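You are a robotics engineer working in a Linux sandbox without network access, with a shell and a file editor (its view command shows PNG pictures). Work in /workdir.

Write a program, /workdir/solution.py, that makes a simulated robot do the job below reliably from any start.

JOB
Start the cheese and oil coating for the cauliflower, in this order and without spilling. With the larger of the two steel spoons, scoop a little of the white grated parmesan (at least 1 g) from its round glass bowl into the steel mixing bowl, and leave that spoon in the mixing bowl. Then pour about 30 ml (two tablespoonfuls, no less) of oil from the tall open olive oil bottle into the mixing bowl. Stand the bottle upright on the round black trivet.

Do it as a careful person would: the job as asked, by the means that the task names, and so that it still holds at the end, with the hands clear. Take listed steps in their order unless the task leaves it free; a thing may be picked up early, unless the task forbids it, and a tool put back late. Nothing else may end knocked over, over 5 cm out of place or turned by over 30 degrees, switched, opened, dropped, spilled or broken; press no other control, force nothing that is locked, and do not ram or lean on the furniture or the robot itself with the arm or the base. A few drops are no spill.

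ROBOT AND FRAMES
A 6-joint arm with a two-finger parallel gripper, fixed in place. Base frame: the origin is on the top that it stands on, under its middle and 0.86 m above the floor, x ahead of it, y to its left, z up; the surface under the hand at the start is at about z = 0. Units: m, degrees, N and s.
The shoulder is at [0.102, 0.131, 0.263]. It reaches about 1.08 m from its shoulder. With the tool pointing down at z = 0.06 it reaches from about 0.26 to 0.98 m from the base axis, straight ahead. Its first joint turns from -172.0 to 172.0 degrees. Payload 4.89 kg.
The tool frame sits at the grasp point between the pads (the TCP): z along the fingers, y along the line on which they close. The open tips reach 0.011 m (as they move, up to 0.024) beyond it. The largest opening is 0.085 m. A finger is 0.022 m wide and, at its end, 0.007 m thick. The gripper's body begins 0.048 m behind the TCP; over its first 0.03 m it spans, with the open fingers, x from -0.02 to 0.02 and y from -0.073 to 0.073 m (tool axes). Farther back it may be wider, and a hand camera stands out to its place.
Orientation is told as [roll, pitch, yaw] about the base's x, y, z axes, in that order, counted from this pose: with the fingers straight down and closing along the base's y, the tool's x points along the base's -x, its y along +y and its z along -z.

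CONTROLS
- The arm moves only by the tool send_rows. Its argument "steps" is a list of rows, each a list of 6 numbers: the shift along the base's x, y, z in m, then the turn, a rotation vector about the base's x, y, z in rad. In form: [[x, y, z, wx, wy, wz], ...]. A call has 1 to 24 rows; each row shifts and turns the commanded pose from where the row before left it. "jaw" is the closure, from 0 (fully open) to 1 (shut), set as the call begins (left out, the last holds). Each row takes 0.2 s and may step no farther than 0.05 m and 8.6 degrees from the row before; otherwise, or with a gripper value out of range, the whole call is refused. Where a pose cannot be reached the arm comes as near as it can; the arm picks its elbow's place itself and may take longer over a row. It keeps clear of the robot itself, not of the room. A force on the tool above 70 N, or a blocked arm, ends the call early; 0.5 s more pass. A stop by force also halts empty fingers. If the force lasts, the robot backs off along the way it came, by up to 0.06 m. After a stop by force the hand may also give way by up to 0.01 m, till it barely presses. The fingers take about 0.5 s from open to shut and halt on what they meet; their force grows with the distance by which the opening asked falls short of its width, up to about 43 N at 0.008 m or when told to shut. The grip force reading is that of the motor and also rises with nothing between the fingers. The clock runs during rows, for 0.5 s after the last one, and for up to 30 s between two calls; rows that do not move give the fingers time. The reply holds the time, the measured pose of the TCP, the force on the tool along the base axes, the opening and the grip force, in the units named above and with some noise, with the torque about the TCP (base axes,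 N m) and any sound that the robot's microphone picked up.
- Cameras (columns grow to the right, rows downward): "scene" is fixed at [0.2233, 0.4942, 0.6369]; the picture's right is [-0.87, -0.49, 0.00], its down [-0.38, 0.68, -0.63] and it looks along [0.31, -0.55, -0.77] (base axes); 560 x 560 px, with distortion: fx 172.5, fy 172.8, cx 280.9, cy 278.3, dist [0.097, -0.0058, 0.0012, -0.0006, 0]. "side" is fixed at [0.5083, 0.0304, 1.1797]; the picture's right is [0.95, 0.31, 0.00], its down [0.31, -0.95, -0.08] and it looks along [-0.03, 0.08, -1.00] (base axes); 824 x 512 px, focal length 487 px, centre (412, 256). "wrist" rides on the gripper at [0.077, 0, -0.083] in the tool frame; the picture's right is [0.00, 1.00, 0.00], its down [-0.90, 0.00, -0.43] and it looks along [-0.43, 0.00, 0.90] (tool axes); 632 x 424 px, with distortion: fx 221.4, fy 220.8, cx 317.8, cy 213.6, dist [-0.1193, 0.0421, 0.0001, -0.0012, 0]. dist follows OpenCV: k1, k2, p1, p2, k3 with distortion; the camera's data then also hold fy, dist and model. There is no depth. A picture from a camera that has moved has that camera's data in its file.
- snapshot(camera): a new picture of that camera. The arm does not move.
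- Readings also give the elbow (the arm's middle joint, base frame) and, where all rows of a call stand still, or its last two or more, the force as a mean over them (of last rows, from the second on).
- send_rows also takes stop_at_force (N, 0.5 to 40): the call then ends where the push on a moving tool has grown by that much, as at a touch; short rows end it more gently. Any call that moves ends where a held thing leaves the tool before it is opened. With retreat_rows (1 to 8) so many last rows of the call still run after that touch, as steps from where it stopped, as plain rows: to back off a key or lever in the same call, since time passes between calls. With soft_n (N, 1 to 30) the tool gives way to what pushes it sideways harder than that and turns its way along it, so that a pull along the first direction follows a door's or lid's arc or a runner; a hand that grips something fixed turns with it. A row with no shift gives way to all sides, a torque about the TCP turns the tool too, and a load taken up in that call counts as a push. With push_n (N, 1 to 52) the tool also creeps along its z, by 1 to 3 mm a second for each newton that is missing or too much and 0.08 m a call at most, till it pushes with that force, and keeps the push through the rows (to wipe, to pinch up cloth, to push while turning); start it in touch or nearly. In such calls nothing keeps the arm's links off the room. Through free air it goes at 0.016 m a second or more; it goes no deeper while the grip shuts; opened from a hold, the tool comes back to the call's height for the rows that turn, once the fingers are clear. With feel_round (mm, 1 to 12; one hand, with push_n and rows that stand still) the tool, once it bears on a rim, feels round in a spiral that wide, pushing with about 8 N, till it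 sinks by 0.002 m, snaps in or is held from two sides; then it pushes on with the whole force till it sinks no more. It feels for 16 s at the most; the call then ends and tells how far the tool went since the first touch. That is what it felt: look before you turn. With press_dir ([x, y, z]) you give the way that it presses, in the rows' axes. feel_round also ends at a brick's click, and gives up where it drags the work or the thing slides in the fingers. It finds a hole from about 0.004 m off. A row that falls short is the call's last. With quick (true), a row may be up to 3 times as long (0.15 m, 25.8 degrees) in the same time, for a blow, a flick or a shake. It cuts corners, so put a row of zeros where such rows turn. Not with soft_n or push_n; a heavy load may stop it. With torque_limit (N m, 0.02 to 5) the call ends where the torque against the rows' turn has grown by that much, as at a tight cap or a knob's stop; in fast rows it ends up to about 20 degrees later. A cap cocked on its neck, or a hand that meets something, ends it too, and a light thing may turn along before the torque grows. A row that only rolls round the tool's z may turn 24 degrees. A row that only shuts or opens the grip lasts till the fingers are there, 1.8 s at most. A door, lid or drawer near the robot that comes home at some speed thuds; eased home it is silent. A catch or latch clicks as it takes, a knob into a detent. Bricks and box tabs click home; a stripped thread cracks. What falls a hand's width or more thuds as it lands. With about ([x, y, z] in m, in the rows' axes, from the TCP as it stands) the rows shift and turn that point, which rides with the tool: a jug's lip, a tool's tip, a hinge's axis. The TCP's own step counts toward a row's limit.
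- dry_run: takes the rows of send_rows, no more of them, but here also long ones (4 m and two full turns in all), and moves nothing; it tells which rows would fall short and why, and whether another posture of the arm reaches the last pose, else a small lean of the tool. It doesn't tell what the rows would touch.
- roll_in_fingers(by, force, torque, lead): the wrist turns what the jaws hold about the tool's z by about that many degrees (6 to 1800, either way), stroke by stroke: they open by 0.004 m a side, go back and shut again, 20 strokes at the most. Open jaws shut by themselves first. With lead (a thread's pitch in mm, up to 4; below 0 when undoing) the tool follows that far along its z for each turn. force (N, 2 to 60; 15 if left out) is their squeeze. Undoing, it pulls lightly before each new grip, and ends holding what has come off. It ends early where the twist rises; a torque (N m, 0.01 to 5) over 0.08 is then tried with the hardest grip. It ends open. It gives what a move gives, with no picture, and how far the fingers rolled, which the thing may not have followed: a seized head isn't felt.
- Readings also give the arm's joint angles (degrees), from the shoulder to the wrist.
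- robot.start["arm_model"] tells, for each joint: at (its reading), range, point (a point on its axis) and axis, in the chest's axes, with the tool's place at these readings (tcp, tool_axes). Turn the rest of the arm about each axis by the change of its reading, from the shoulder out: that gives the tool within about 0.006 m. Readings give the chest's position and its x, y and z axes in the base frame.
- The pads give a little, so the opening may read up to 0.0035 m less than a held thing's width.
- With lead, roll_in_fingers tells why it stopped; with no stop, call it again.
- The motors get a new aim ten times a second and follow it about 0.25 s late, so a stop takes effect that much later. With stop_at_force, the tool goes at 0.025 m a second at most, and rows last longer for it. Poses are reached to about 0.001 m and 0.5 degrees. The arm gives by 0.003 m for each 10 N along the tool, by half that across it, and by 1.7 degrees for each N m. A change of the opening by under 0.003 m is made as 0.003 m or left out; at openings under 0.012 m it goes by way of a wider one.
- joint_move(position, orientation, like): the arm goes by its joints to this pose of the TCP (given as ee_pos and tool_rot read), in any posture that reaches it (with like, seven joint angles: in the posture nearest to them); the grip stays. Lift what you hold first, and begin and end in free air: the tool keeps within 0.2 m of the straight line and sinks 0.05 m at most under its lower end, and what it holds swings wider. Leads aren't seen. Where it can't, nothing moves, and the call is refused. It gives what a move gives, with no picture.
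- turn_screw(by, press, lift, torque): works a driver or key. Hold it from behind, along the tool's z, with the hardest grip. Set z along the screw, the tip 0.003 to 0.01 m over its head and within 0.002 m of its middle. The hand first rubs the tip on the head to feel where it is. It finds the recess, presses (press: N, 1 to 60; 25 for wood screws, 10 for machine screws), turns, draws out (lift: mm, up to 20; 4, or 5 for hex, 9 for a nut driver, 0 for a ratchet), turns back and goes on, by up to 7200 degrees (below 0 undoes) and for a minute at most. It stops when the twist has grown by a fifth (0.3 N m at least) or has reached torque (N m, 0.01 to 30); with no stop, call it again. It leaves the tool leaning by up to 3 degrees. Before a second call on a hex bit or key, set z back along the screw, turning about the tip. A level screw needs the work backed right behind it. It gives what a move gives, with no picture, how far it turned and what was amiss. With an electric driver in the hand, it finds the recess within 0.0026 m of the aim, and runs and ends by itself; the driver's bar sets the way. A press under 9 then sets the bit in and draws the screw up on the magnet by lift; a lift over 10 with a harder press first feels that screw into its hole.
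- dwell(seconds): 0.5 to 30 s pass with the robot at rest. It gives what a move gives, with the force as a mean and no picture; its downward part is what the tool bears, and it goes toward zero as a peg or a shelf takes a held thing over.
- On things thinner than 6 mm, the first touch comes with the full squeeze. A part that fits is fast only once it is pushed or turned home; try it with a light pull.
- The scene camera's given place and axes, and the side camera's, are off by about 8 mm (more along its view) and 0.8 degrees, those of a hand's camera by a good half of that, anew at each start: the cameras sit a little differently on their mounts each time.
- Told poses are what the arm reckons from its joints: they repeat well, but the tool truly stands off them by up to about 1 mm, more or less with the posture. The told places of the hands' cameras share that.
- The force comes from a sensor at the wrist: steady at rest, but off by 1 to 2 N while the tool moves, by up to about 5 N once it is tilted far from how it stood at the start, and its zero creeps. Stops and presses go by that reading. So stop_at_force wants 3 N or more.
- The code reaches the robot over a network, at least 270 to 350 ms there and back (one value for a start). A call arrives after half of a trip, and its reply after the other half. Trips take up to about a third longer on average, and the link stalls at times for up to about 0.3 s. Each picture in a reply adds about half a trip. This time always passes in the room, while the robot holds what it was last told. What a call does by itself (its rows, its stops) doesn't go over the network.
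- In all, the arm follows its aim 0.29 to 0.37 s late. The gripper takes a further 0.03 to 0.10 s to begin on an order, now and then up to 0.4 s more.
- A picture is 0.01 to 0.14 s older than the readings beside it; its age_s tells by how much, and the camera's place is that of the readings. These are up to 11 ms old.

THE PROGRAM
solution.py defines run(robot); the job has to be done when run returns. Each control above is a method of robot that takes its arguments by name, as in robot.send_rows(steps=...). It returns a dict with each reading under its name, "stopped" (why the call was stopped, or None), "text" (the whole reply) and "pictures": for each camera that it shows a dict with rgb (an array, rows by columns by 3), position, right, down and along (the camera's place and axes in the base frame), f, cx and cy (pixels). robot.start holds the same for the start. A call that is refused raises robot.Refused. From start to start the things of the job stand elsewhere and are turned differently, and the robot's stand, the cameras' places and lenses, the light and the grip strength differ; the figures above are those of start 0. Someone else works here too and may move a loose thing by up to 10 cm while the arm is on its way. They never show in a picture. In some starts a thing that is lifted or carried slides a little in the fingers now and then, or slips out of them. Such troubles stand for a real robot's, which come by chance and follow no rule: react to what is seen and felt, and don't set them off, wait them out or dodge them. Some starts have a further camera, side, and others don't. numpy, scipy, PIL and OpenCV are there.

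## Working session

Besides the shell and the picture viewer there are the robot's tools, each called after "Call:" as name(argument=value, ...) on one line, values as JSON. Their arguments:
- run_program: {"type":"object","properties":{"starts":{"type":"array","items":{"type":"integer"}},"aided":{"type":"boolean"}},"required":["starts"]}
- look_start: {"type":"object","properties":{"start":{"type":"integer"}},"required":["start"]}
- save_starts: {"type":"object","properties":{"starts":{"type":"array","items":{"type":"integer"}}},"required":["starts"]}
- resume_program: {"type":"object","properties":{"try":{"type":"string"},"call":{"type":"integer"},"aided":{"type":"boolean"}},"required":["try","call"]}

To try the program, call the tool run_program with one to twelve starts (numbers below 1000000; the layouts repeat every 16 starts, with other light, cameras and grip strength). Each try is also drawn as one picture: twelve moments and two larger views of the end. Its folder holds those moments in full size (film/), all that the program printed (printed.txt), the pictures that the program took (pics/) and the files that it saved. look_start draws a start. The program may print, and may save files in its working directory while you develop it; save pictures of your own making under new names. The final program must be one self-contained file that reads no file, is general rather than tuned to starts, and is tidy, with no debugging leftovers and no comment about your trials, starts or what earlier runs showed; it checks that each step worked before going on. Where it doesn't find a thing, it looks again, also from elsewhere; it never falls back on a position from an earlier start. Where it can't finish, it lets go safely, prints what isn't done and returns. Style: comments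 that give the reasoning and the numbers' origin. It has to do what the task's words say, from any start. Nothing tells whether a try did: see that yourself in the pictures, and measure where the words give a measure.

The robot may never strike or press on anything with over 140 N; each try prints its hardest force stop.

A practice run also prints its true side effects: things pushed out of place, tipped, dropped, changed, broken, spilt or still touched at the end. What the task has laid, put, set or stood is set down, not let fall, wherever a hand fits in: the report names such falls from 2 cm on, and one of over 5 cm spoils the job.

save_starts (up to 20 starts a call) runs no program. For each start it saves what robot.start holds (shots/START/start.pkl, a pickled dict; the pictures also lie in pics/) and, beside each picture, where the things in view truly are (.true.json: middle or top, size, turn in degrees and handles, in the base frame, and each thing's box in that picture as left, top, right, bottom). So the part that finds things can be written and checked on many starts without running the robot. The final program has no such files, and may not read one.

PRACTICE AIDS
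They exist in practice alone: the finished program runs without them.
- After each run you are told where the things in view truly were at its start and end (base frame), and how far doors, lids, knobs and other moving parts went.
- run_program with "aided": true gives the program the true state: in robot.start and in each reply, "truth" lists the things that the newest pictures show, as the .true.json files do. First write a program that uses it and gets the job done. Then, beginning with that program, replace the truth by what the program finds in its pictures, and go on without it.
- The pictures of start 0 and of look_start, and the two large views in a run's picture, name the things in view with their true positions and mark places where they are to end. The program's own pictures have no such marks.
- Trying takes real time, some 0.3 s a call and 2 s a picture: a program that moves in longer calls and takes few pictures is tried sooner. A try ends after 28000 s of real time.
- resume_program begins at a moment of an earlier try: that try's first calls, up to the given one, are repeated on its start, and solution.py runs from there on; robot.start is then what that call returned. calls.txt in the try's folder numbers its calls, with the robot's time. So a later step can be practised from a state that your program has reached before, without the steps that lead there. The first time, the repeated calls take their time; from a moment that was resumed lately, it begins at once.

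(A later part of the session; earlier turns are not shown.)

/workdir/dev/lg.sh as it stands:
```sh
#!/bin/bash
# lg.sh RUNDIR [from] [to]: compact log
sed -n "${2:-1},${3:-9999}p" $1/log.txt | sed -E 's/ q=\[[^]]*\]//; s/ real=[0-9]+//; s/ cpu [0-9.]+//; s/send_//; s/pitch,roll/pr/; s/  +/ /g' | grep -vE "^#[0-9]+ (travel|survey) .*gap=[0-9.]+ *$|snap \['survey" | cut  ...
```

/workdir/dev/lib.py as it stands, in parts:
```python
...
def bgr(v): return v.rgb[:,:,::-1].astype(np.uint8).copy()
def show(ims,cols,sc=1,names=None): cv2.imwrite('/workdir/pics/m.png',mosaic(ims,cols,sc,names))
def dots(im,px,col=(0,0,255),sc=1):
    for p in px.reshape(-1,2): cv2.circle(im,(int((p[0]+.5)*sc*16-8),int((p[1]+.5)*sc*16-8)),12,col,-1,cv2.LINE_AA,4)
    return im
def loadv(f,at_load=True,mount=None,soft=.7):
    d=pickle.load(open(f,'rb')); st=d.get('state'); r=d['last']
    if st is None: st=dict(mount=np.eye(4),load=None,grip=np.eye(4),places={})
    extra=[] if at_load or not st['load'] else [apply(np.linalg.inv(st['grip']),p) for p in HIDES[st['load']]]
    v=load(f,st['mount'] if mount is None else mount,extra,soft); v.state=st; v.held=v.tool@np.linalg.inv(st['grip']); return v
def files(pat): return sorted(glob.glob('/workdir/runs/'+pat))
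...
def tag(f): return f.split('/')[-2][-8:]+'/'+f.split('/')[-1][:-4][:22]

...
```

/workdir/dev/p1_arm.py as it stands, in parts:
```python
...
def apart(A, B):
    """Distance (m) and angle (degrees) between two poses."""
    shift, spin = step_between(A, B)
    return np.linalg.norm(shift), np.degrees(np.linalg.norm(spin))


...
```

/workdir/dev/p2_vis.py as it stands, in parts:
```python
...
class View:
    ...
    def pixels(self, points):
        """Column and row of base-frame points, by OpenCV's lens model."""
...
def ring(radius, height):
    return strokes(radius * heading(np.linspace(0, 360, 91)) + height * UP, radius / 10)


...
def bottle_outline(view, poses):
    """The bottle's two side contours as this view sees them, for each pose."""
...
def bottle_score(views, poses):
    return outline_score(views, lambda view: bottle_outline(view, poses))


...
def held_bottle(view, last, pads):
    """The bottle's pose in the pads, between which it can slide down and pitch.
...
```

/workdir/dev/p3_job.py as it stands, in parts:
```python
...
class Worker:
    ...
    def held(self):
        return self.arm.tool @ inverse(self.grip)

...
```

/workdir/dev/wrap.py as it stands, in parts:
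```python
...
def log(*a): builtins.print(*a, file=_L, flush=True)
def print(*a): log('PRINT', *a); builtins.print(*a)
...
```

Call:
run_program(starts=[324,325,326,327,328,329,330,331,332,333,334,335], aided=true)

```text
start 324: the program ran to its end; ended at 845 s after 441 calls; force stops 0; side effects: something was spilt; picture: runs/026_start324/film.png
truly, at the start (base frame, m): spoon middle [0.585, -0.069, 0.009], turned 131.0 degrees; parmesan bowl middle [0.193, 0.34, 0.022], turned 0.0 degrees; small mixing bowl middle [0.368, -0.121, 0.039], turned 150.0 degrees; olive oil bottle middle [0.847, 0.051, 0.144], turned -124.0 degrees; trivet middle [0.66, 0.19, 0.009], turned 0.0 degrees; glass oil cup middle [0.451, 0.328, 0.022], turned 0.0 degrees; butter pat middle [0.311, 0.354, 0.022]; butter pat middle [0.335, 0.332, 0.016]; butter bowl middle [0.319, 0.33, 0.021], turned 0.0 degrees; butter pat middle [0.307, 0.319, 0.011]; pepper dish middle [0.348, 0.138, 0.012], turned 0.0 degrees; garlic dish middle [0.587, 0.326, 0.012], turned -3.0 degrees; seasoning dish middle [0.468, 0.132, 0.012], turned -1.0 degrees; salt dish middle [0.24, 0.14, 0.012], turned -1.0 degrees; oven glove middle [0.239, 0.571, 0.014], turned 2.0 degrees
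truly, at the end (base frame, m): spoon middle [0.549, -0.13, 0.01], turned 124.0 degrees; parmesan bowl middle [0.193, 0.34, 0.022], turned 0.0 degrees; small mixing bowl middle [0.368, -0.121, 0.039], turned 150.0 degrees; olive oil bottle middle [0.847, 0.051, 0.144], turned -124.0 degrees; trivet middle [0.66, 0.19, 0.009], turned 0.0 degrees; seasoning dish middle [0.468, 0.132, 0.012], turned -1.0 degrees; lid middle [0.86, -0.05, 0.01], turned 0.0 degrees; pepper dish middle [0.348, 0.138, 0.012], turned 0.0 degrees; teaspoon middle [0.83, 0.125, 0.007], turned 4.0 degrees; salt dish middle [0.24, 0.14, 0.012], turned -1.0 degrees
truly, parts that move: dial turns from 0 (shut) to 355 (open) degrees: 0 at the start, 0 to 0 on the way, 0 at the end
Trying again: the fingers shut to 0 mm, which is not the spoon
Trying again: the held thing has slipped
Trying again: the spoon sits badly in the fingers
Trying again: the spoon sits badly in the fingers
Trying again: the spoon sits badly in the fingers
Trying again: the spoon sits badly in the fingers
Stopped: too little cheese stays on the spoon. Not done: cheese into the bowl, spoon left in the bowl, oil into the bowl, bottle on the trivet.

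start 325: the program ran to its end; ended at 233 s after 131 calls; force stops 0; side effects: none; picture: runs/026_start325/film.png
truly, at the start (base frame, m): spoon middle [0.684, -0.072, 0.009], turned -80.0 degrees; parmesan bowl middle [0.193, 0.34, 0.022], turned 0.0 degrees; small mixing bowl middle [0.384, -0.039, 0.039], turned 8.0 degrees; olive oil bottle middle [0.853, 0.034, 0.144], turned 14.0 degrees; trivet middle [0.66, 0.19, 0.009], turned 0.0 degrees; seasoning dish middle [0.468, 0.132, 0.012], turned -1.0 degrees; pepper dish middle [0.348, 0.138, 0.012], turned 0.0 degrees; glass oil cup middle [0.451, 0.328, 0.022], turned 0.0 degrees; garlic dish middle [0.587, 0.326, 0.012], turned -3.0 degrees; salt dish middle [0.24, 0.14, 0.012], turned -1.0 degrees; butter pat middle [0.335, 0.332, 0.016]; butter bowl middle [0.319, 0.33, 0.021], turned 0.0 degrees; butter pat middle [0.307, 0.319, 0.011]
truly, at the end (base frame, m): spoon middle [0.364, -0.082, 0.059], turned 63.0 degrees; parmesan bowl middle [0.193, 0.34, 0.022], turned 0.0 degrees; small mixing bowl middle [0.384, -0.039, 0.039], turned 8.0 degrees; olive oil bottle middle [0.859, 0.035, 0.144], turned 14.0 degrees; trivet middle [0.66, 0.19, 0.009], turned 0.0 degrees; lid middle [0.86, -0.05, 0.01], turned 0.0 degrees; teaspoon middle [0.83, 0.125, 0.007], turned 4.0 degrees; seasoning dish middle [0.468, 0.132, 0.012], turned -1.0 degrees; whisk middle [0.965, 0.23, 0.023], turned 92.0 degrees; garlic dish middle [0.587, 0.326, 0.012], turned -3.0 degrees; pepper dish middle [0.348, 0.138, 0.012], turned 0.0 degrees; pastry brush middle [1.035, 0.22, 0.006], turned 88.0 degrees
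Stopped: the arm did not arrive (it fell short). Not done: oil into the bowl, bottle on the trivet.

start 326: the program ran to its end; ended at 374 s after 204 calls; force stops 0; side effects: none; picture: runs/026_start326/film.png
truly, at the start (base frame, m): spoon middle [0.597, -0.006, 0.009], turned -119.0 degrees; parmesan bowl middle [0.193, 0.34, 0.022], turned 0.0 degrees; small mixing bowl middle [0.383, -0.104, 0.039], turned -71.0 degrees; olive oil bottle middle [0.845, 0.032, 0.144], turned -105.0 degrees; trivet middle [0.66, 0.19, 0.009], turned 0.0 degrees; pepper dish middle [0.348, 0.138, 0.012], turned 0.0 degrees; seasoning dish middle [0.468, 0.132, 0.012], turned -1.0 degrees; glass oil cup middle [0.451, 0.328, 0.022], turned 0.0 degrees; butter bowl middle [0.319, 0.33, 0.021], turned 0.0 degrees; butter pat middle [0.335, 0.332, 0.016]; butter pat middle [0.307, 0.319, 0.011]; butter pat middle [0.311, 0.354, 0.022]; salt dish middle [0.24, 0.14, 0.012], turned -1.0 degrees
truly, at the end (base frame, m): spoon middle [0.399, -0.144, 0.057], turned 106.0 degrees; parmesan bowl middle [0.193, 0.34, 0.022], turned 0.0 degrees; small mixing bowl middle [0.383, -0.104, 0.039], turned -71.0 degrees; olive oil bottle middle [0.659, 0.194, 0.162], turned -73.0 degrees; trivet middle [0.66, 0.19, 0.009], turned 0.0 degrees; seasoning dish middle [0.468, 0.132, 0.012], turned -1.0 degrees; garlic dish middle [0.587, 0.326, 0.012], turned -3.0 degrees; glass oil cup middle [0.451, 0.328, 0.022], turned 0.0 degrees; pepper dish middle [0.348, 0.138, 0.012], turned 0.0 degrees; butter pat middle [0.335, 0.332, 0.016]; butter bowl middle [0.319, 0.33, 0.021], turned 0.0 degrees; butter pat middle [0.307, 0.319, 0.011]; butter pat middle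 [0.311, 0.354, 0.022]; teaspoon middle [0.83, 0.125, 0.007], turned 4.0 degrees; salt dish middle [0.24, 0.14, 0.012], turned -1.0 degrees; lid middle [0.86, -0.05, 0.01], turned 0.0 degrees
Trying again: the bottle has slid in the fingers

start 327: the program ran to its end; ended at 230 s after 103 calls; force stops 0; side effects: none; picture: runs/026_start327/film.png
truly, at the start (base frame, m): spoon middle [0.7, -0.605, 0.009], turned -97.0 degrees; parmesan bowl middle [0.66, -0.038, 0.022], turned -45.0 degrees; small mixing bowl middle [0.448, -0.487, 0.039], turned 83.0 degrees; olive oil bottle middle [0.79, -0.723, 0.144], turned 108.0 degrees; trivet middle [0.884, -0.473, 0.009], turned -45.0 degrees; cauliflower middle [0.545, 0.057, 0.052], turned -45.0 degrees; salt dish middle [0.552, -0.212, 0.012], turned -46.0 degrees; butter pat middle [0.725, -0.133, 0.011]; pepper dish middle [0.627, -0.29, 0.012], turned -45.0 degrees
truly, at the end (base frame, m): spoon middle [0.707, -0.62, 0.009], turned 88.0 degrees; parmesan bowl middle [0.66, -0.038, 0.022], turned -45.0 degrees; small mixing bowl middle [0.448, -0.487, 0.039], turned 83.0 degrees; olive oil bottle middle [0.79, -0.723, 0.144], turned 108.0 degrees; trivet middle [0.884, -0.473, 0.009], turned -45.0 degrees; lid middle [0.856, -0.785, 0.01], turned -45.0 degrees; seasoning dish middle [0.707, -0.379, 0.012], turned -46.0 degrees; teaspoon middle [0.958, -0.64, 0.007], turned -41.0 degrees; pepper dish middle [0.627, -0.29, 0.012], turned -45.0 degrees; garlic dish middle [0.928, -0.325, 0.012], turned -47.0 degrees; whisk middle [1.128, -0.661, 0.023], turned 47.0 degrees; glass oil cup middle [0.834, -0.228, 0.022], turned -45.0 degrees
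Trying again: the fingers shut to 0 mm, which is not the spoon
Trying again: the spoon sits badly in the fingers
Stopped: no pose of the arm has room for the next move. Not done: cheese into the bowl, spoon left in the bowl, oil into the bowl, bottle on the trivet.

start 328: the program ran to its end; ended at 433 s after 238 calls; force stops 0; side effects: none; picture: runs/026_start328/film.png
truly, at the start (base frame, m): spoon middle [0.885, -0.063, 0.009], turned 45.0 degrees; parmesan bowl middle [0.495, 0.321, 0.022], turned 180.0 degrees; small mixing bowl middle [0.664, -0.049, 0.039], turned 127.0 degrees; olive oil bottle middle [1.035, -0.063, 0.144], turned -114.0 degrees; trivet middle [0.948, 0.185, 0.009], turned -179.0 degrees
truly, at the end (base frame, m): spoon middle [0.687, -0.085, 0.057], turned 123.0 degrees; parmesan bowl middle [0.495, 0.321, 0.022], turned 180.0 degrees; small mixing bowl middle [0.664, -0.049, 0.039], turned 127.0 degrees; olive oil bottle middle [0.957, 0.189, 0.162], turned -78.0 degrees; trivet middle [0.948, 0.185, 0.009], turned -179.0 degrees; seasoning dish middle [0.768, 0.182, 0.012], turned -1.0 degrees; pepper dish middle [0.648, 0.188, 0.012], turned 0.0 degrees; glass oil cup middle [0.751, 0.378, 0.022], turned 0.0 degrees; salt dish middle [0.54, 0.19, 0.012], turned -1.0 degrees; garlic dish middle [0.887, 0.376, 0.012], turned -3.0 degrees; butter pat middle [0.635, 0.382, 0.016]; butter bowl middle [0.619, 0.38, 0.021], turned 0.0 degrees; butter pat middle [0.607, 0.369, 0.011]; butter pat middle [0.611, 0.404, 0.022]; teaspoon middle [1.13, 0.175, 0.007], turned 4.0 degrees; lid middle [1.16, 0.0, 0.01], turned 0.0 degrees
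truly, parts that move: hot plate dial turns from 0 (shut) to -240 (open) degrees: -0 at the start, -0 to -0 on the way, -0 at the end; dial turns from 0 (shut) to 355 (open) degrees: 0 at the start, 0 to 0 on the way, 0 at the end
Trying again: the spoon sits badly in the fingers
Trying again: the held thing has slipped
Trying again: the bottle has slid in the fingers

start 329: the program ran to its end; ended at 284 s after 162 calls; force stops 0; side effects: none; picture: runs/026_start329/film.png
truly, at the start (base frame, m): spoon middle [0.648, -0.491, 0.009], turned -65.0 degrees; parmesan bowl middle [0.624, -0.003, 0.022], turned -45.0 degrees; small mixing bowl middle [0.468, -0.371, 0.039], turned 25.0 degrees; olive oil bottle middle [0.729, -0.735, 0.144], turned -122.0 degrees; trivet middle [0.849, -0.438, 0.009], turned -45.0 degrees; salt dish middle [0.517, -0.177, 0.012], turned -46.0 degrees; pepper dish middle [0.591, -0.255, 0.012], turned -45.0 degrees
truly, at the end (base frame, m): spoon middle [0.505, -0.394, 0.058], turned 137.0 degrees; parmesan bowl middle [0.624, -0.003, 0.022], turned -45.0 degrees; small mixing bowl middle [0.468, -0.37, 0.039], turned 25.0 degrees; olive oil bottle middle [0.859, -0.442, 0.162], turned -120.0 degrees; trivet middle [0.849, -0.438, 0.009], turned -45.0 degrees; seasoning dish middle [0.672, -0.344, 0.012], turned -46.0 degrees; garlic dish middle [0.893, -0.29, 0.012], turned -48.0 degrees; glass oil cup middle [0.799, -0.193, 0.022], turned -45.0 degrees; pepper dish middle [0.591, -0.255, 0.012], turned -45.0 degrees; butter pat middle [0.719, -0.108, 0.016]; butter bowl middle [0.706, -0.098, 0.021], turned -45.0 degrees; butter pat middle [0.69, -0.098, 0.011]; butter pat middle [0.718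, -0.075, 0.022]; teaspoon middle [0.923, -0.605, 0.007], turned -41.0 degrees; salt dish middle [0.517, -0.177, 0.012], turned -46.0 degrees; lid middle [0.82, -0.75, 0.01], turned -45.0 degrees
truly, parts that move: dial turns from 0 (shut) to 355 (open) degrees: 0 at the start, 0 to 0 on the way, 0 at the end

start 330: the program ran to its end; ended at 302 s after 161 calls; force stops 0; side effects: none; picture: runs/026_start330/film.png
truly, at the start (base frame, m): spoon middle [0.451, -0.52, 0.009], turned 20.0 degrees; parmesan bowl middle [0.377, 0.103, 0.022], turned -45.0 degrees; small mixing bowl middle [0.216, -0.286, 0.039], turned 167.0 degrees; olive oil bottle middle [0.637, -0.677, 0.144], turned 61.0 degrees; trivet middle [0.601, -0.332, 0.009], turned -45.0 degrees; seasoning dish middle [0.424, -0.238, 0.012], turned -46.0 degrees
truly, at the end (base frame, m): spoon middle [0.177, -0.303, 0.057], turned 26.0 degrees; parmesan bowl middle [0.377, 0.103, 0.022], turned -45.0 degrees; small mixing bowl middle [0.216, -0.286, 0.039], turned 167.0 degrees; olive oil bottle middle [0.592, -0.327, 0.162], turned 58.0 degrees; trivet middle [0.601, -0.332, 0.009], turned -45.0 degrees; seasoning dish middle [0.424, -0.238, 0.012], turned -46.0 degrees; garlic dish middle [0.645, -0.184, 0.012], turned -47.0 degrees; pepper dish middle [0.344, -0.149, 0.012], turned -45.0 degrees; glass oil cup middle [0.551, -0.086, 0.022], turned -45.0 degrees; butter pat middle [0.472, -0.002, 0.016]; butter bowl middle [0.459, 0.008, 0.021], turned -45.0 degrees; butter pat middle [0.442, 0.008, 0.011]; salt dish middle [0.269, -0.071, 0.012], turned -46.0 degrees; butter pat middle [0.47, 0.031, 0.022]; teaspoon middle [0.675, -0.498, 0.007], turned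 -41.0 degrees; lid middle [0.573, -0.643, 0.01], turned -45.0 degrees
truly, parts that move: dial turns from 0 (shut) to 355 (open) degrees: 0 at the start, 0 to 0 on the way, 0 at the end

start 331: the program ran to its end; ended at 321 s after 173 calls; force stops 0; side effects: none; picture: runs/026_start331/film.png
truly, at the start (base frame, m): spoon middle [0.639, -0.529, 0.009], turned -123.0 degrees; parmesan bowl middle [0.66, -0.038, 0.022], turned -45.0 degrees; small mixing bowl middle [0.51, -0.398, 0.039], turned 73.0 degrees; olive oil bottle middle [0.727, -0.789, 0.144], turned -28.0 degrees; trivet middle [0.884, -0.474, 0.009], turned -45.0 degrees
truly, at the end (base frame, m): spoon middle [0.536, -0.364, 0.057], turned -128.0 degrees; parmesan bowl middle [0.66, -0.038, 0.022], turned -45.0 degrees; small mixing bowl middle [0.51, -0.398, 0.039], turned 73.0 degrees; olive oil bottle middle [0.885, -0.473, 0.162], turned -20.0 degrees; trivet middle [0.884, -0.474, 0.009], turned -45.0 degrees; seasoning dish middle [0.707, -0.38, 0.012], turned -46.0 degrees; garlic dish middle [0.928, -0.326, 0.012], turned -48.0 degrees; glass oil cup middle [0.834, -0.228, 0.022], turned -45.0 degrees; pepper dish middle [0.627, -0.29, 0.012], turned -45.0 degrees; butter pat middle [0.755, -0.143, 0.016]; butter bowl middle [0.741, -0.133, 0.021], turned -45.0 degrees; butter pat middle [0.725, -0.133, 0.011]; butter pat middle [0.753, -0.111, 0.022]; salt dish middle [0.552, -0.212, 0.012], turned -46.0 degrees; teaspoon middle [0.958, -0.64, 0.007], turned -41.0 degrees; lid middle [0.856, -0.785, 0.01], turned -45.0 degrees
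truly, parts that move: dial turns from 0 (shut) to 355 (open) degrees: 0 at the start, 0 to 0 on the way, 0 at the end

start 332: the program ran to its end; ended at 305 s after 166 calls; force stops 0; side effects: none; picture: runs/026_start332/film.png
truly, at the start (base frame, m): spoon middle [0.68, 0.001, 0.009], turned -23.0 degrees; parmesan bowl middle [0.188, 0.353, 0.022], turned 1.0 degrees; small mixing bowl middle [0.391, -0.103, 0.039], turned 122.0 degrees; olive oil bottle middle [0.852, 0.194, 0.144], turned -104.0 degrees; trivet middle [0.66, 0.19, 0.009], turned 0.0 degrees; seasoning dish middle [0.468, 0.132, 0.012], turned -1.0 degrees; garlic dish middle [0.587, 0.326, 0.012], turned -3.0 degrees; pepper dish middle [0.348, 0.138, 0.012], turned 0.0 degrees; glass oil cup middle [0.451, 0.328, 0.022], turned 0.0 degrees
truly, at the end (base frame, m): spoon middle [0.359, -0.131, 0.057], turned 42.0 degrees; parmesan bowl middle [0.188, 0.353, 0.022], turned 1.0 degrees; small mixing bowl middle [0.391, -0.103, 0.039], turned 122.0 degrees; olive oil bottle middle [0.652, 0.191, 0.162], turned -74.0 degrees; trivet middle [0.66, 0.19, 0.009], turned 0.0 degrees; seasoning dish middle [0.468, 0.132, 0.012], turned -1.0 degrees; garlic dish middle [0.587, 0.326, 0.012], turned -3.0 degrees; pepper dish middle [0.348, 0.138, 0.012], turned 0.0 degrees; glass oil cup middle [0.451, 0.328, 0.022], turned 0.0 degrees; butter pat middle [0.335, 0.332, 0.016]; teaspoon middle [0.83, 0.125, 0.007], turned 4.0 degrees; butter bowl middle [0.319, 0.33, 0.021], turned 0.0 degrees; butter pat middle [0.307, 0.319, 0.011]; salt dish middle [0.24, 0.14, 0.012], turned -1.0 degrees; butter pat middle [0.311, 0.354, 0.022]; lid middle [0.86, -0.05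, 0.01], turned 0.0 degrees
truly, parts that move: dial turns from 0 (shut) to 355 (open) degrees: 0 at the start, 0 to 0 on the way, 0 at the end

start 333: the program ran to its end; ended at 273 s after 152 calls; force stops 0; side effects: none; picture: runs/026_start333/film.png
truly, at the start (base frame, m): spoon middle [0.357, -0.52, 0.009], turned -136.0 degrees; parmesan bowl middle [0.386, 0.109, 0.022], turned -42.0 degrees; small mixing bowl middle [0.208, -0.311, 0.039], turned 166.0 degrees; olive oil bottle middle [0.751, -0.423, 0.144], turned -43.0 degrees; trivet middle [0.521, -0.364, 0.009], turned 49.0 degrees; glass oil cup middle [0.551, -0.086, 0.022], turned -45.0 degrees; garlic dish middle [0.645, -0.184, 0.012], turned -47.0 degrees; seasoning dish middle [0.424, -0.238, 0.012], turned -46.0 degrees; butter pat middle [0.472, -0.002, 0.016]; butter bowl middle [0.459, 0.008, 0.021], turned -45.0 degrees; butter pat middle [0.47, 0.031, 0.022]; pepper dish middle [0.344, -0.149, 0.012], turned -45.0 degrees; butter pat middle [0.442, 0.008, 0.011]
truly, at the end (base frame, m): spoon middle [0.166, -0.314, 0.057], turned 3.0 degrees; parmesan bowl middle [0.386, 0.109, 0.022], turned -42.0 degrees; small mixing bowl middle [0.208, -0.311, 0.039], turned 166.0 degrees; olive oil bottle middle [0.521, -0.351, 0.162], turned -80.0 degrees; trivet middle [0.521, -0.364, 0.009], turned 49.0 degrees; seasoning dish middle [0.424, -0.238, 0.012], turned -46.0 degrees; pepper dish middle [0.344, -0.149, 0.012], turned -45.0 degrees; glass oil cup middle [0.551, -0.086, 0.022], turned -45.0 degrees; garlic dish middle [0.645, -0.184, 0.012], turned -47.0 degrees; butter pat middle [0.472, -0.002, 0.016]; butter bowl middle [0.459, 0.008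, 0.021], turned -45.0 degrees; butter pat middle [0.442, 0.008, 0.011]; salt dish middle [0.269, -0.071, 0.012], turned -46.0 degrees; butter pat middle [0.47, 0.031, 0.022]; teaspoon middle [0.675, -0.498, 0.007], turned -41.0 degrees; lid middle [0.573, -0.643, 0.01], turned -45.0 degrees
truly, parts that move: dial turns from 0 (shut) to 355 (open) degrees: 0 at the start, 0 to 0 on the way, 0 at the end

start 334: the program ran to its end; ended at 339 s after 184 calls; force stops 0; side effects: none; picture: runs/026_start334/film.png
truly, at the start (base frame, m): spoon middle [0.688, -0.581, 0.009], turned 139.0 degrees; parmesan bowl middle [0.695, -0.073, 0.022], turned -45.0 degrees; small mixing bowl middle [0.458, -0.516, 0.039], turned -142.0 degrees; olive oil bottle middle [0.719, -0.798, 0.144], turned 115.0 degrees; trivet middle [0.919, -0.509, 0.009], turned -45.0 degrees
truly, at the end (base frame, m): spoon middle [0.476, -0.556, 0.058], turned 104.0 degrees; parmesan bowl middle [0.695, -0.073, 0.022], turned -45.0 degrees; small mixing bowl middle [0.458, -0.516, 0.039], turned -142.0 degrees; olive oil bottle middle [0.914, -0.5, 0.162], turned 140.0 degrees; trivet middle [0.919, -0.509, 0.009], turned -45.0 degrees; seasoning dish middle [0.743, -0.415, 0.012], turned -46.0 degrees; garlic dish middle [0.964, -0.361, 0.012], turned -47.0 degrees; glass oil cup middle [0.869, -0.263, 0.022], turned -45.0 degrees; pepper dish middle [0.662, -0.325, 0.012], turned -45.0 degrees; butter pat middle [0.79, -0.178, 0.016]; butter bowl middle [0.777, -0.168, 0.021], turned -45.0 degrees; butter pat middle [0.761, -0.168, 0.011]; salt dish middle [0.587, -0.247, 0.012], turned -46.0 degrees; butter pat middle [0.788, -0.146, 0.022]; teaspoon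 middle [0.994, -0.675, 0.007], turned -41.0 degrees; lid middle [0.891, -0.82, 0.01], turned -45.0 degrees
truly, parts that move: dial turns from 0 (shut) to 355 (open) degrees: 0 at the start, 0 to 0 on the way, 0 at the end

start 335: the program ran to its end; ended at 271 s after 155 calls; force stops 0; side effects: none; picture: runs/026_start335/film.png
truly, at the start (base frame, m): spoon middle [0.603, 0.026, 0.009], turned 27.0 degrees; parmesan bowl middle [0.193, 0.34, 0.022], turned 0.0 degrees; small mixing bowl middle [0.386, -0.054, 0.039], turned -1.0 degrees; olive oil bottle middle [0.863, 0.039, 0.144], turned 17.0 degrees; trivet middle [0.66, 0.19, 0.009], turned 0.0 degrees; butter pat middle [0.311, 0.354, 0.022]; butter bowl middle [0.319, 0.33, 0.021], turned 0.0 degrees; butter pat middle [0.335, 0.332, 0.016]; butter pat middle [0.307, 0.319, 0.011]; glass oil cup middle [0.451, 0.328, 0.022], turned 0.0 degrees; oven glove middle [0.239, 0.571, 0.014], turned 2.0 degrees; cauliflower middle [0.045, 0.326, 0.052], turned 0.0 degrees; pepper dish middle [0.348, 0.138, 0.012], turned 0.0 degrees; salt dish middle [0.24, 0.14, 0.012], turned -1.0 degrees; garlic dish middle [0.587, 0.326, 0.012], turned -3.0 degrees; seasoning dish middle [0.468, 0.132, 0.012], turned -1.0 degrees
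truly, at the end (base frame, m): spoon middle [0.365, -0.091, 0.057], turned 59.0 degrees; parmesan bowl middle [0.193, 0.34, 0.022], turned 0.0 degrees; small mixing bowl middle [0.386, -0.054, 0.039], turned -1.0 degrees; olive oil bottle middle [0.654, 0.191, 0.162], turned 18.0 degrees; trivet middle [0.66, 0.19, 0.009], turned 0.0 degrees; seasoning dish middle [0.468, 0.132, 0.012], turned -1.0 degrees; garlic dish middle [0.587, 0.326, 0.012], turned -3.0 degrees; glass oil cup middle [0.451, 0.328, 0.022], turned 0.0 degrees; pepper dish middle [0.348, 0.138, 0.012], turned 0.0 degrees; butter pat middle [0.335, 0.332, 0.016]; butter bowl middle [0.319, 0.33, 0.021], turned 0.0 degrees; butter pat middle [0.307, 0.319, 0.011]; butter pat middle [0.311, 0.354, 0.022]; teaspoon middle [0.83, 0.125, 0.007], turned 4.0 degrees; salt dish middle [0.24, 0.14, 0.012], turned -1.0 degrees; lid middle [0.86, -0.05, 0.01], turned 0.0 degrees
```

```bash
cd /workdir/dev
cat > sq.sh <<'EOF'
for d in "$@"; do echo "$(basename $d): $(grep -E "spoon_in_space|GRAMS|CHEESE|PRINT|choose \([0-9-]*, [0-9-]*(, [0-9.]*)?\)" $d/log.txt | sed -E 's/.*spoon_in_space ([0-9.]+).*err=(\[.*\]).*pitch,roll ([^ ]*).*/S\1\2\3/; s/ *GRAMS ([0-9.]+) off ([0-9.]+) mm ([0-9.]+) deg/g\1@\3/; s/ *CHEESE /C/; s/PRINT Trying again: (.{0,16}).*/!\1/; s/PRINT Stopped: (.{0,16}).*/!!\1/; s/ *choose \((.*)\) room (.*)/(\1)/' | tr -d ' ' | uniq | tr '\n' ' ')"; done
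EOF
bash sq.sh ../runs/026_start324 ../runs/026_start327 ../runs/026_start328; ./lg.sh ../runs/026_start325 | tail -22 | cut -c1-200
```

```text
026_start324: S0.12[372189-4]-0,23/0 S0.16[953043]8,-3/0 S0.33[020]0,0/0 (0,0) !thefingersshut S0.31[-110]-0,15/17 (0,0) g0.65@1.9 (120,0,90) g0.00@2.5 (120,0,90) g0.00@3.7 g1.74@4.5 (60,0,80) g1.94@1.5 (60,0,80) !theheldthingh S0.25[-2-2-6]11,-5/177 (-6,0) (0,0) g0.00@1.8 !thespoonsitsb (0,0,0) S0.24[-3-2-10]6,-0/177 (0,0) g0.58@2.5 (100,-35,90) g2.25@1.2 (110,-35,90) g2.28@3.5 g1.52@7.1 (90,0,80) g0.00@11.2 (100,0,80) g1.64@14.9 g1.82@11.2 C0.00 (280,0,90) g3.63@20.8 !thespoonsitsb (0,0,0) S0.27[-31-10]4,-8/177 (0,0) g0.85@1.2 (300,35,90) g2.80@9.3 (290,0,90) g0.90@8.9 g0.92@9.3 (100,0,80) g0.00@14.6 (90,0,80) g1.62@14.3 g1.39@8.9 g1.33@8.8 C0.00 (140,35,90) g0.05@8.5 (180,0,90) g0.18@12.9 g0.13@13.5 (200,35,90) g0.26@11.5 (240,0,90) g0.38@10.1 g0.47@10.6 (100,0,80) g0.00@11.8 (100,0,80) g0.62@18.4 g1.63@12.1 g1.59@11.9 C0.00 (300,35,90) g3.25@18.5 !thespoonsitsb (0,0,0) S0.27[-3-1-9]3,1/177 (0,0) g0.99@0.9 (300,35,90) g2.63@5.4 (310,35,90) g0.96@4.9 g0.94@4.7 (90,0,80) g0.00@7.8 (100,0,80) g0.85@11.4 g1.42@7.2 g1.46@7.2 C0.00 (120,0,90) g3.01@15.5 !thespoonsitsb (0,0,0) S0.26[-1-5-11]8,4/177 (0,0) g0.56@4.6 (120,0,90) g1.91@2.3 (100,-35,90) g1.71@4.3 g1.76@4.7 (60,0,80) g0.00@4.0 (60,0,80) g1.90@1.5 g0.01@3.1 C0.00 (130,0,90) g1.51@3.6 (130,0,90) g0.30@4.9 g0.56@1.5 (60,0,80) g2.12@1.4 (40,0,80) g2.41@1.4 g0.06@2.1 C0.56 !!toolittlechees (0,0,0) 
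026_start327: S0.39[-2-10]0,0/0 (0,0) !thefingersshut S0.34[-20-1]-1,-15/14 (0,-22) g0.01@24.5 !thespoonsitsb (180,0,0.03) S0.31[-20-2]0,16/17 (0,9) g0.00@8.8 (220,0,90) g0.00@9.4 !!noposeofthea (180,0,0.03) 
026_start328: S0.33[-100]0,0/0 (0,0) g0.00@20.9 !thespoonsitsb (0,0,0) S0.35[110]0,0/0 (0,0) g0.00@0.8 (90,0,90) g0.00@1.4 (90,0,90) g0.00@2.4 !theheldthingh (0,0) g0.96@1.1 (240,0,90) g1.18@4.8 (240,0,90) g1.66@1.0 g2.60@2.2 (170,0,80) g2.57@2.0 (120,0,80) g2.73@2.3 g0.12@4.3 C2.57 !thebottlehass 
 VOLUME 372.0 tilt 73.86 grip [ -1.5 1.6 128.1]
#116 read 3 t=199.5 p=[0.4971, 0.0686, 0.1719] F=[-4.5, 0.7, -5.5] gap=0.0612 
#117 snap ['read', '_gread2']
 oil_surface [0.0427 0.6428]
 VOLUME 372.3 tilt 73.86 grip [ -1.5 1.6 128.1]
#118 read 3 t=201.4 p=[0.4971, 0.0686, 0.1719] F=[-4.7, 0.8, -5.4] gap=0.0612 
#119 snap ['read', '_gread2']
 oil_surface [0.0427 0.6334]
 VOLUME 372.3 tilt 73.86 grip [ -1.5 1.6 128.1]
#120 read 3 t=203.4 p=[0.4971, 0.0687, 0.1719] F=[-4.7, 0.5, -5.6] gap=0.0612 
#121 pour 17 t=207.6 p=[0.3768, -0.0397, 0.2625] F=[-4.0, 1.4, -5.8] gap=0.0612 
PRINT Stopped: the arm did not arrive (it fell short). Not done: oil into the bowl, bottle on the trivet.
#122 still_holds 5 t=209.5 p=[0.3767, -0.0397, 0.2631] F=[-4.05, 1.29, -5.76] gap=0.0612 
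#123 snap ['put_back', 'give_up']
 held_bottle 0.38 [ 0.389 -0.056 0.138] err=[ 0 -3 1] yaw -48/-48.0 pr -8,0/14
#124 put_back 3 t=212.1 p=[0.3767, -0.0396, 0.2631] F=[-4.08, 1.24, -5.77] gap=0.0612 
#127 set_down 21 t=222.2 p=[0.8514, 0.0322, 0.1628] F=[-0.4, 1.4, -6.0] gap=0.0612 
#128 set_down 21 t=225.6 p=[0.8515, 0.0323, 0.1407] F=[0.1, 1.4, -3.4] gap=0.0612 stopped in row 13: the force on the tool changed by as much as was a
#129 grip 2 t=227.0 p=[0.8515, 0.0323, 0.1407] F=[-0.12, 1.48, -0.05] gap=0.0848 
#130 back_off 10 t=229.9 p=[0.7696, 0.0106, 0.1716] F=[0.3, 1.3, 1.0] gap=0.0848 
#131 give_up 8 t=232.4 p=[0.7126, -0.0046, 0.1961] F=[0.2, 1.1, 0.7] gap=0.0848 
mount [ 6.7528 2.8236 -6.8002]
```

```bash
cd /workdir/dev; grep -n "PRINT" ../runs/026_start324/log.txt | head -3 | cut -c1-80; ./lg.sh ../runs/026_start324 | awk '/GRAMS 1.74/,/spoon_in_space 0.25/' | cut -c1-190 | head -40; echo ----; ./lg.sh ../runs/026_start325 | grep -B3 -A12 "choose (np" | tail -42 | cut -c1-150 | grep -v "snap\|oil_surf"
```

```text
54:PRINT Trying again: the fingers shut to 0 mm, which is not the spoon
111:PRINT Trying again: the held thing has slipped
149:PRINT Trying again: the spoon sits badly in the fingers
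 GRAMS 1.74 off 6.7 mm 4.5 deg
 choose (270, 0, 0, 10) room 0.040
 choose (np.float64(-61.438639631275265), 1, 0) room 0.028
 choose (60, 0, 80) room 0.068
#90 snap ['locate', 'bring_over']
 find mixing bowl 0.42 [ 0.366 -0.121 0. ] err=[-2 0 0] yaw 0/150.0 pr 0,0/0
 held_spoon 0.38 [ 0.22 -0.176 0.164] err=[-2 2 1] yaw 120/122.0 pr 4,0/8
 heap_on 0.0007
 GRAMS 1.94 off 6.4 mm 1.5 deg
 choose (60, 0, 80) room 0.069
#93 travel 10 t=167.6 p=[0.2768, -0.1959, 0.1761] F=[-0.8, 0.6, 0.5] gap=0.0 stopped in row 6: the held thing left the tool; the commanded pose is now
PRINT Trying again: the held thing has slipped
#94 still_holds 5 t=169.6 p=[0.2767, -0.1959, 0.1761] F=[-0.81, 0.58, 0.46] gap=0.0 
#95 grip 2 t=171.2 p=[0.2767, -0.1959, 0.1761] F=[-0.81, 0.58, 0.44] gap=0.0241 
#96 add_cheese 4 t=172.9 p=[0.2765, -0.1957, 0.1958] F=[-0.3, 0.3, -1.1] gap=0.0241 
#99 snap ['search_spoon', 'add_cheese']
 lying_spoons 0.51 [ 0.26 -0.229 0. ] err=[-5 -2 -1] yaw 52/49.0 pr 0,0/177
 lying_spoons 0.33 [ 0.232 -0.319 0. ] err=[-33 -92 -1] yaw 83/49.0 pr 0,0/177
 leaning_spoon 0.21 [ 0.358 -0.065 0.062] err=[ 92 156 59] yaw -100/49.0 pr 40,0/177
#100 DRY ['reaches', '<genexpr>'] would fall short: row 11, 12 (row 11: the arm would meet the robot's body; short by 0.004 m and 2.0 degrees; no clea
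#101 DRY ['reaches', '<genexpr>'] would fall short: row 12, 13, 14, 15, 16 (row 12: the arm would meet the robot's body; short by 0.004 m and 2.0 degr
#102 DRY ['reaches', '<genexpr>'] would fall short: row 17, 18 (row 17: the arm would meet the robot's body; short by 0.024 m and 0.0 degrees; no clea
#105 snap ['search_spoon', 'add_cheese']
#108 snap ['search_spoon', 'add_cheese']
 spoon_in_space 0.25 [ 0.262 -0.231 -0.004] err=[-2 -2 -6] yaw 52/49.0 pr 11,-5/177
----
 heap_on 0.001
 GRAMS 3.14 off 2.4 mm 1.1 deg
 choose (0, 0, 0, 10) room 0.040
 choose (np.float64(-46.262765615000724), 1, 0) room 0.028
 choose (70, 0, 80) room 0.059
 find mixing bowl 0.39 [ 0.382 -0.042 0. ] err=[-2 -3 0] yaw 0/8.0 pr 0,0/0
 held_spoon 0.34 [ 0.453 -0.181 0.164] err=[ 2 -3 2] yaw 24/25.0 pr 1,-0/3
 heap_on 0.001
 GRAMS 3.42 off 3.3 mm 1.3 deg
 choose (60, 0, 80) room 0.046
 held_spoon 0.53 [ 0.346 -0.102 0.112] err=[ 2 -2 1] yaw 59/60.0 pr -0,-0/3
 heap_on 0.001
 GRAMS 3.40 off 1.9 mm 1.1 deg
 fit_rim 0.55 [ 0.387 -0.043 0. ] err=[ 3 -4 0] yaw 0/8.0 pr 0,0/0
--
#98 take_bottle 8 t=171.7 p=[0.8247, 0.0224, 0.2299] F=[-0.3, 1.5, -6.3] gap=0.0616 
 held_bottle 0.35 [0.819 0.02 0.108] err=[ 1 -1 -3] yaw 15/13.0 pr 3,0/1
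 choose (np.float64(-47.38703974621688), 1, 0) room 0.028
 find mixing bowl 0.45 [ 0.377 -0.043 0. ] err=[-7 -4 0] yaw 0/8.0 pr 0,0/0
 choose (np.float64(-47.64465449870626), 1, 0) room 0.028
#108 first_readings 17 t=189.9 p=[0.5003, 0.0713, 0.1732] F=[-4.3, 1.0, -5.5] gap=0.0612 
 held_bottle 0.42 [0.574 0.168 0.133] err=[ 4 -2 -2] yaw -38/-51.0 pr 3,72/72
#110 read 8 t=193.6 p=[0.4956, 0.0681, 0.1757] F=[-3.9, 0.4, -5.7] gap=0.0612 
 VOLUME 371.6 tilt 71.96 grip [ -1.5 1.6 128.1]
#112 read 3 t=195.5 p=[0.4962, 0.0689, 0.1734] F=[-4.4, 0.7, -5.6] gap=0.0612 
 VOLUME 372.5 tilt 72.76 grip [ -1.5 1.6 128.1]
#114 read 3 t=197.5 p=[0.4971, 0.0686, 0.1719] F=[-4.5, 0.8, -5.4] gap=0.0612 
```

```bash
cd /workdir/dev; grep -E "^#(10[0-9]|11[0-9]|12[0-2]) " ../runs/026_start325/log.txt | grep -v snap | cut -c1-250; grep -E "^ *(10[5-8]|12[01])\b" ../runs/026_start325/calls.txt | cut -c1-300
```

```text
#102 travel send_14 t=177.3 real=427 p=[0.6124, 0.2864, 0.2311] q=[20, 18, 0, 116, 31, -102, 3] F=[-0.3, 1.6, -6.5] gap=0.0612  
#103 travel send_14 t=180.9 real=441 p=[0.2798, 0.2545, 0.2519] q=[64, 2, 0, 140, 36, -155, 14] F=[-1.2, 1.8, -6.1] gap=0.0612  
#107 travel send_13 t=185.7 real=460 p=[0.3767, -0.0406, 0.2567] q=[0, -11, 0, 150, 39, -137, 7] F=[-4.2, 1.0, -5.8] gap=0.0612  
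#108 first_readings send_17 t=189.9 real=473 p=[0.5003, 0.0713, 0.1732] q=[19, 25, 0, 132, 64, -150, 75] F=[-4.3, 1.0, -5.5] gap=0.0612  
#110 read send_8 t=193.6 real=485 p=[0.4956, 0.0681, 0.1757] q=[21, 29, 0, 129, 72, -162, 67] F=[-3.9, 0.4, -5.7] gap=0.0612  
#112 read send_3 t=195.5 real=492 p=[0.4962, 0.0689, 0.1734] q=[21, 29, 0, 129, 72, -162, 69] F=[-4.4, 0.7, -5.6] gap=0.0612  
#114 read send_3 t=197.5 real=502 p=[0.4971, 0.0686, 0.1719] q=[21, 29, 0, 128, 72, -162, 70] F=[-4.5, 0.8, -5.4] gap=0.0612  
#116 read send_3 t=199.5 real=511 p=[0.4971, 0.0686, 0.1719] q=[21, 29, 0, 128, 72, -162, 70] F=[-4.5, 0.7, -5.5] gap=0.0612  
#118 read send_3 t=201.4 real=518 p=[0.4971, 0.0686, 0.1719] q=[21, 29, 0, 128, 72, -162, 70] F=[-4.7, 0.8, -5.4] gap=0.0612  
#120 read send_3 t=203.4 real=524 p=[0.4971, 0.0687, 0.1719] q=[21, 29, 0, 128, 72, -162, 70] F=[-4.7, 0.5, -5.6] gap=0.0612  
#121 pour send_17 t=207.6 real=533 p=[0.3768, -0.0397, 0.2625] q=[1, -6, 0, 156, 64, -139, -3] F=[-4.0, 1.4, -5.8] gap=0.0612  
#122 still_holds send_5 t=209.5 real=537 p=[0.3767, -0.0397, 0.2631] q=[1, -6, 0, 156, 65, -139, -4] F=[-4.05, 1.29, -5.76] gap=0.0612  
105 181.9 s dry_run
106 182.2 s dry_run
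107 185.7 s send_rows
108 189.9 s send_rows
120 203.4 s send_rows
121 207.6 s send_rows
```

```bash
cd /workdir/dev; ./lg.sh ../runs/026_start327 | awk '/fingers shut/,0' | grep -v "snap\|heap_on" | cut -c1-190 | head -60
```

```text
PRINT Trying again: the fingers shut to 0 mm, which is not the spoon
#39 still_holds 5 t=79.1 p=[0.6989, -0.5917, 0.0274] F=[-0.05, 0.01, -0.07] gap=0.0 
#40 grip 2 t=80.7 p=[0.6989, -0.5917, 0.0274] F=[-0.03, -0.03, -0.06] gap=0.0242 
#41 add_cheese 11 t=83.9 p=[0.6987, -0.5913, 0.1613] F=[0.0, -0.2, -0.8] gap=0.0242 
 lying_spoons 0.73 [ 0.731 -0.639 0. ] err=[-6 1 0] yaw -93/-96.0 pr 0,0/14
 lying_spoons 0.30 [ 0.868 -0.376 0. ] err=[131 264 0] yaw 35/-96.0 pr 0,0/14
 spoon_in_space 0.34 [ 0.732 -0.64 -0.001] err=[-2 0 -1] yaw -96/-96.0 pr -1,-15/14
 choose (0, -22) room 0.011
 fit_spoon 0.33 [ 0.733 -0.64 -0.001] err=[-2 0 -1] yaw -96/-96.0 pr -1,-15/14
#58 grasp_spoon 20 t=129.4 p=[0.739, -0.6214, 0.033] F=[-0.6, 2.1, -1.1] gap=0.0242 
#59 grip 2 t=131.0 p=[0.739, -0.6214, 0.0325] F=[-0.78, 2.1, -0.36] gap=0.0086 
#60 pick_spoon 8 t=133.6 p=[0.7395, -0.6216, 0.1208] F=[-0.9, 2.4, -2.3] gap=0.0086 
 held_spoon 0.45 [ 0.731 -0.644 0.086] err=[ 0 -4 -2] yaw -96/-94.0 pr 2,-13/1
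 GRAMS 0.01 off 13.4 mm 24.5 deg
PRINT Trying again: the spoon sits badly in the fingers
#62 still_holds 5 t=136.4 p=[0.7394, -0.6216, 0.1205] F=[-0.94, 2.28, -2.16] gap=0.0086 
#63 lay_spoon 9 t=139.2 p=[0.7395, -0.622, 0.2296] F=[-0.4, 1.9, -2.1] gap=0.0086 
 choose (180, 0, 0.03) room 0.025
#68 lay_spoon 8 t=150.9 p=[0.7157, -0.5277, 0.1366] F=[0.6, -0.5, 0.5] gap=0.0086 
#69 lay_spoon 7 t=158.8 p=[0.7053, -0.6332, 0.0368] F=[0.7, -0.4, 1.0] gap=0.0023 stopped in row 7: the force on the tool changed by as much as was as
#70 grip 2 t=160.4 p=[0.7054, -0.6331, 0.0359] F=[0.28, -0.07, 0.61] gap=0.0242 
#71 grip 2 t=161.8 p=[0.7054, -0.6331, 0.0359] F=[0.22, -0.09, 0.56] gap=0.0242 
#72 add_cheese 10 t=164.8 p=[0.7048, -0.633, 0.1591] F=[0.3, -0.5, 0.2] gap=0.0242 
 lying_spoons 1.05 [ 0.705 -0.619 0. ] err=[-1 2 0] yaw 115/116.0 pr 0,0/17
 lying_spoons 0.44 [ 0.872 -0.379 0. ] err=[166 242 0] yaw -168/116.0 pr 0,0/17
 spoon_in_space 0.31 [ 0.702 -0.622 -0.001] err=[-2 0 -2] yaw 115/116.0 pr 0,16/17
 choose (0, 9) room 0.041
 fit_spoon 0.54 [ 0.703 -0.621 -0.002] err=[-1 1 -2] yaw 116/116.0 pr -0,16/17
#86 grasp_spoon 20 t=189.1 p=[0.7137, -0.628, 0.03] F=[0.2, 1.4, -0.2] gap=0.0242 
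#87 grip 2 t=190.7 p=[0.7137, -0.6279, 0.03] F=[-0.1, 1.32, 0.02] gap=0.009 
#88 pick_spoon 8 t=193.2 p=[0.7142, -0.6279, 0.1181] F=[0.1, 0.8, -1.8] gap=0.009 
 held_spoon 0.56 [ 0.703 -0.621 0.086] err=[ 0 1 -2] yaw 115/115.0 pr 0,14/16
 GRAMS 0.00 off 7.2 mm 8.8 deg
 choose (220, 0, 90) room 0.023
 find parmesan 0.37 [ 0.661 -0.038 0. ] err=[1 0 0] yaw 0/-45.0 pr 0,0/0
 held_spoon 0.48 [ 0.802 -0.089 0.134] err=[-1 -1 -3] yaw -110/-110.0 pr -0,-0/2
 GRAMS 0.00 off 7.0 mm 9.4 deg
 find_cauliflower 0.73 [0.581 0.027 0. ] err=[ 36 -30 1] yaw 0/-45.0 pr 0,0/0
PRINT Stopped: no pose of the arm has room for the next move. Not done: cheese into the bowl, spoon left in the bowl, oil into the bowl, bottle on the
#94 still_holds 5 t=204.1 p=[0.8069, -0.0785, 0.167] F=[-0.06, -0.63, -0.64] gap=0.009 
#95 lay_spoon 6 t=206.3 p=[0.8067, -0.0783, 0.2287] F=[0.3, 0.2, -0.7] gap=0.009 
 choose (180, 0, 0.03) room 0.025
#100 lay_spoon 8 t=217.0 p=[0.716, -0.5274, 0.135] F=[0.5, 0.1, 0.0] gap=0.009 
#101 lay_spoon 7 t=225.0 p=[0.7055, -0.6336, 0.0328] F=[0.4, 0.4, 1.5] gap=0.0082 stopped in row 7: the force on the tool changed by as much as was as
#102 grip 2 t=226.6 p=[0.7055, -0.6336, 0.0327] F=[0.49, 0.43, 0.7] gap=0.0238 
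#103 give_up 9 t=229.4 p=[0.7057, -0.6363, 0.1117] F=[0.8, 0.2, -0.9] gap=0.0238 
mount [4.5764 2.7374 7.8485]
```

```bash
cd /workdir/dev; sed -n '/^def from_above/,/^def edge_direction/p;/^def whiteness/,/^def stands_out/p;/^def find_cauliflower/,/^def spoon_score/p;/^def held_bottle/,/^def contour_prints/p;/^def bottle_score/,/^def fit_bottle/p;/^def fit(/,/^def ranked/p' p2_vis.py; grep -h "find_cauliflower" ../runs/02[0346]_*/log.txt | sed -E 's/.*cauliflower ([0-9.]+).*err=\[ *(-?[0-9]+) +(-?[0-9]+).*/\1 \2 \3/' | awk 'NF==3{d=sqrt($2*$2+$3*$3); b=int(d/10); h[b]++; if(d>30) s=s" "$1":"int(d)} END{for(i=0;i<12;i++) printf "%d ",h[i]; print ""; print s}'
```

```text
def fit(score, start, slack, pivot=(0, 0, 0), rounds=9):
    """The pose near start with the best score, and that score. The score takes many poses at once.

    Slack gives the likely shifts (m) and turns about the pivot (degrees) in the thing's own axes.
    Each round tries a cloud of poses and shrinks it, so that near false peaks are passed over.
    """
    random = np.random.default_rng(0)
    best, spread = np.zeros(6), np.array(slack, float)
    for _ in range(rounds):
        rows = best + spread * np.vstack([np.zeros(6), random.normal(size=(40 * np.count_nonzero(slack), 6))])
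        poses = start @ moves(rows, pivot)
        scores = score(poses)
        best, spread = rows[np.argmax(scores)], 0.68 * spread
    return poses[np.argmax(scores)], scores.max()


def fit_best(score, poses, slack, pivot=(0, 0, 0), rounds=9):
    """The best fit that starts from one of the five most promising poses."""
    return best_of(fit(score, T, slack, pivot, rounds) for T in poses[np.argsort(-score(poses))[:5]])


def ranked(hits):
def from_above(views, grid, measure):
    """Mean over the views of measure(view, pixels) on a level grid. Near, steep views count most."""
    total = weight = 0
    for view in views:
        pixels, offset = view.pixels(grid), view.camera[:3, 3] - grid
        sharpness = offset[..., 2] / (offset * offset).sum(-1)        # pixels per metre, but for a factor
        steep = np.hypot(offset[..., 0], offset[..., 1]) < 2 * offset[..., 2]
        share = read(view.free, pixels) * steep * sharpness ** 2
        total, weight = total + share * measure(view, pixels), weight + share
    return total / np.maximum(weight, 1e-6)


def edge_direction(view, pixels):
def whiteness(view, pixels):
    """1 for white food, 0 for what is less than half as bright in its weakest colour."""
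    return np.clip((read(view.rgb, pixels).min(-1) / view.white - 0.5) / 0.3, 0, 1)


def stands_out(view, pixels, step):
def find_cauliflower(views, centre, half):
    grid, step = search_grid(centre, half, 0.6 * CAULIFLOWER_HEIGHT, CAULIFLOWER_RADIUS)
    white = from_above(views, grid, whiteness)
    scores = gather(white, band(0, 0.065), step) - gather(white, band(0.085, 0.11), step)
    cell = next(peaks(grid, scores))
    return standing(grid[cell]), scores[cell]


def spoon_score(views, poses):
def bottle_score(views, poses):
    return outline_score(views, lambda view: bottle_outline(view, poses))


def fit_bottle(views, start, slack):
def held_bottle(view, last, pads):
    """The bottle's pose in the pads, between which it can slide down and pitch.

    Coming nearer looks much like pitching, but nothing pushes it that way: a pose without it is preferred.
    The pads keep it square, and its turn about its own axis hardly shows, so that is left as it is.
    """
    def score(poses):
        return bottle_score([view], poses) - 10 * strayed(poses, last, pads)

    slack = [0.001, 0.001, 0.002, 0, 1, 0]
    poses = last @ all_moves(pitch=np.arange(-8, 9), pivot=pads)[:, None] @ all_moves(z=np.arange(-0.1, 0.01, 0.001))
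    return best_of([fit(score, last, slack, pads), fit_best(score, poses.reshape(-1, 4, 4), slack, pads)])


def contour_prints(view, poses):
3 37 13 23 14 4 0 0 1 2 1 0 
 0.62:45 0.69:30 0.54:39 0.85:37 0.73:30 0.68:41 0.91:38 0.70:38 0.62:53 0.40:98 0.80:38 0.68:38 0.65:41 0.56:34 0.72:482 0.31:204 0.78:39 0.59:43 0.83:39 0.51:49 0.80:41 0.82:40 0.42:263 0.59:41 0.58:50 0.70:43 0.50:52 0.75:35 0.70:35 0.44:279 0.42:85 0.68:42 0.72:31 0.68:39 0.89:39 0.80:36 0.37:103 0.66:42 0.78:33 0.61:290 0.67:378 0.56:48 0.64:39 0.73:46 0.68:52 0.88:30 0.36:92 0.83:30 0.65:47 0.69:38 0.71:33
```

```bash
cd /workdir/dev; cat > t84.py <<'EOF'
from lib import *
ims=[];nm=[]
f=files('026_start325/v109*')[0]; v=loadv(f,soft=1.2); pads=v.state['grip'][:3,3]
T,sc=held_bottle(v,v.held,pads); print(sc,bottle_score([v],v.held[None]),apart(T,v.held))
im=bgr(v); dots(im,v.pixels(bottle_outline(v,T[None]).mean(-2)),(0,0,255)); dots(im,v.pixels(bottle_outline(v,v.held[None]).mean(-2)),(0,255,0)); ims.append(im); nm.append(tag(f))
f=files('026_start327/v*locate-bring*')[0]; v=loadv(f,at_load=False); im=bgr(v)
for c,col in (([.581,.027,0],(0,0,255)),([.545,.057,0],(0,255,0))): dots(im,v.pixels(c+ring(.085,.06)[:,0]),col)
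ims.append(im); nm.append(tag(f))
show(ims,2,1.3,nm)
EOF
python3 t84.py
```

```text
0.42049970287359245 [0.1496] (np.float64(0.02285438117026631), np.float64(10.33002463100347))
```

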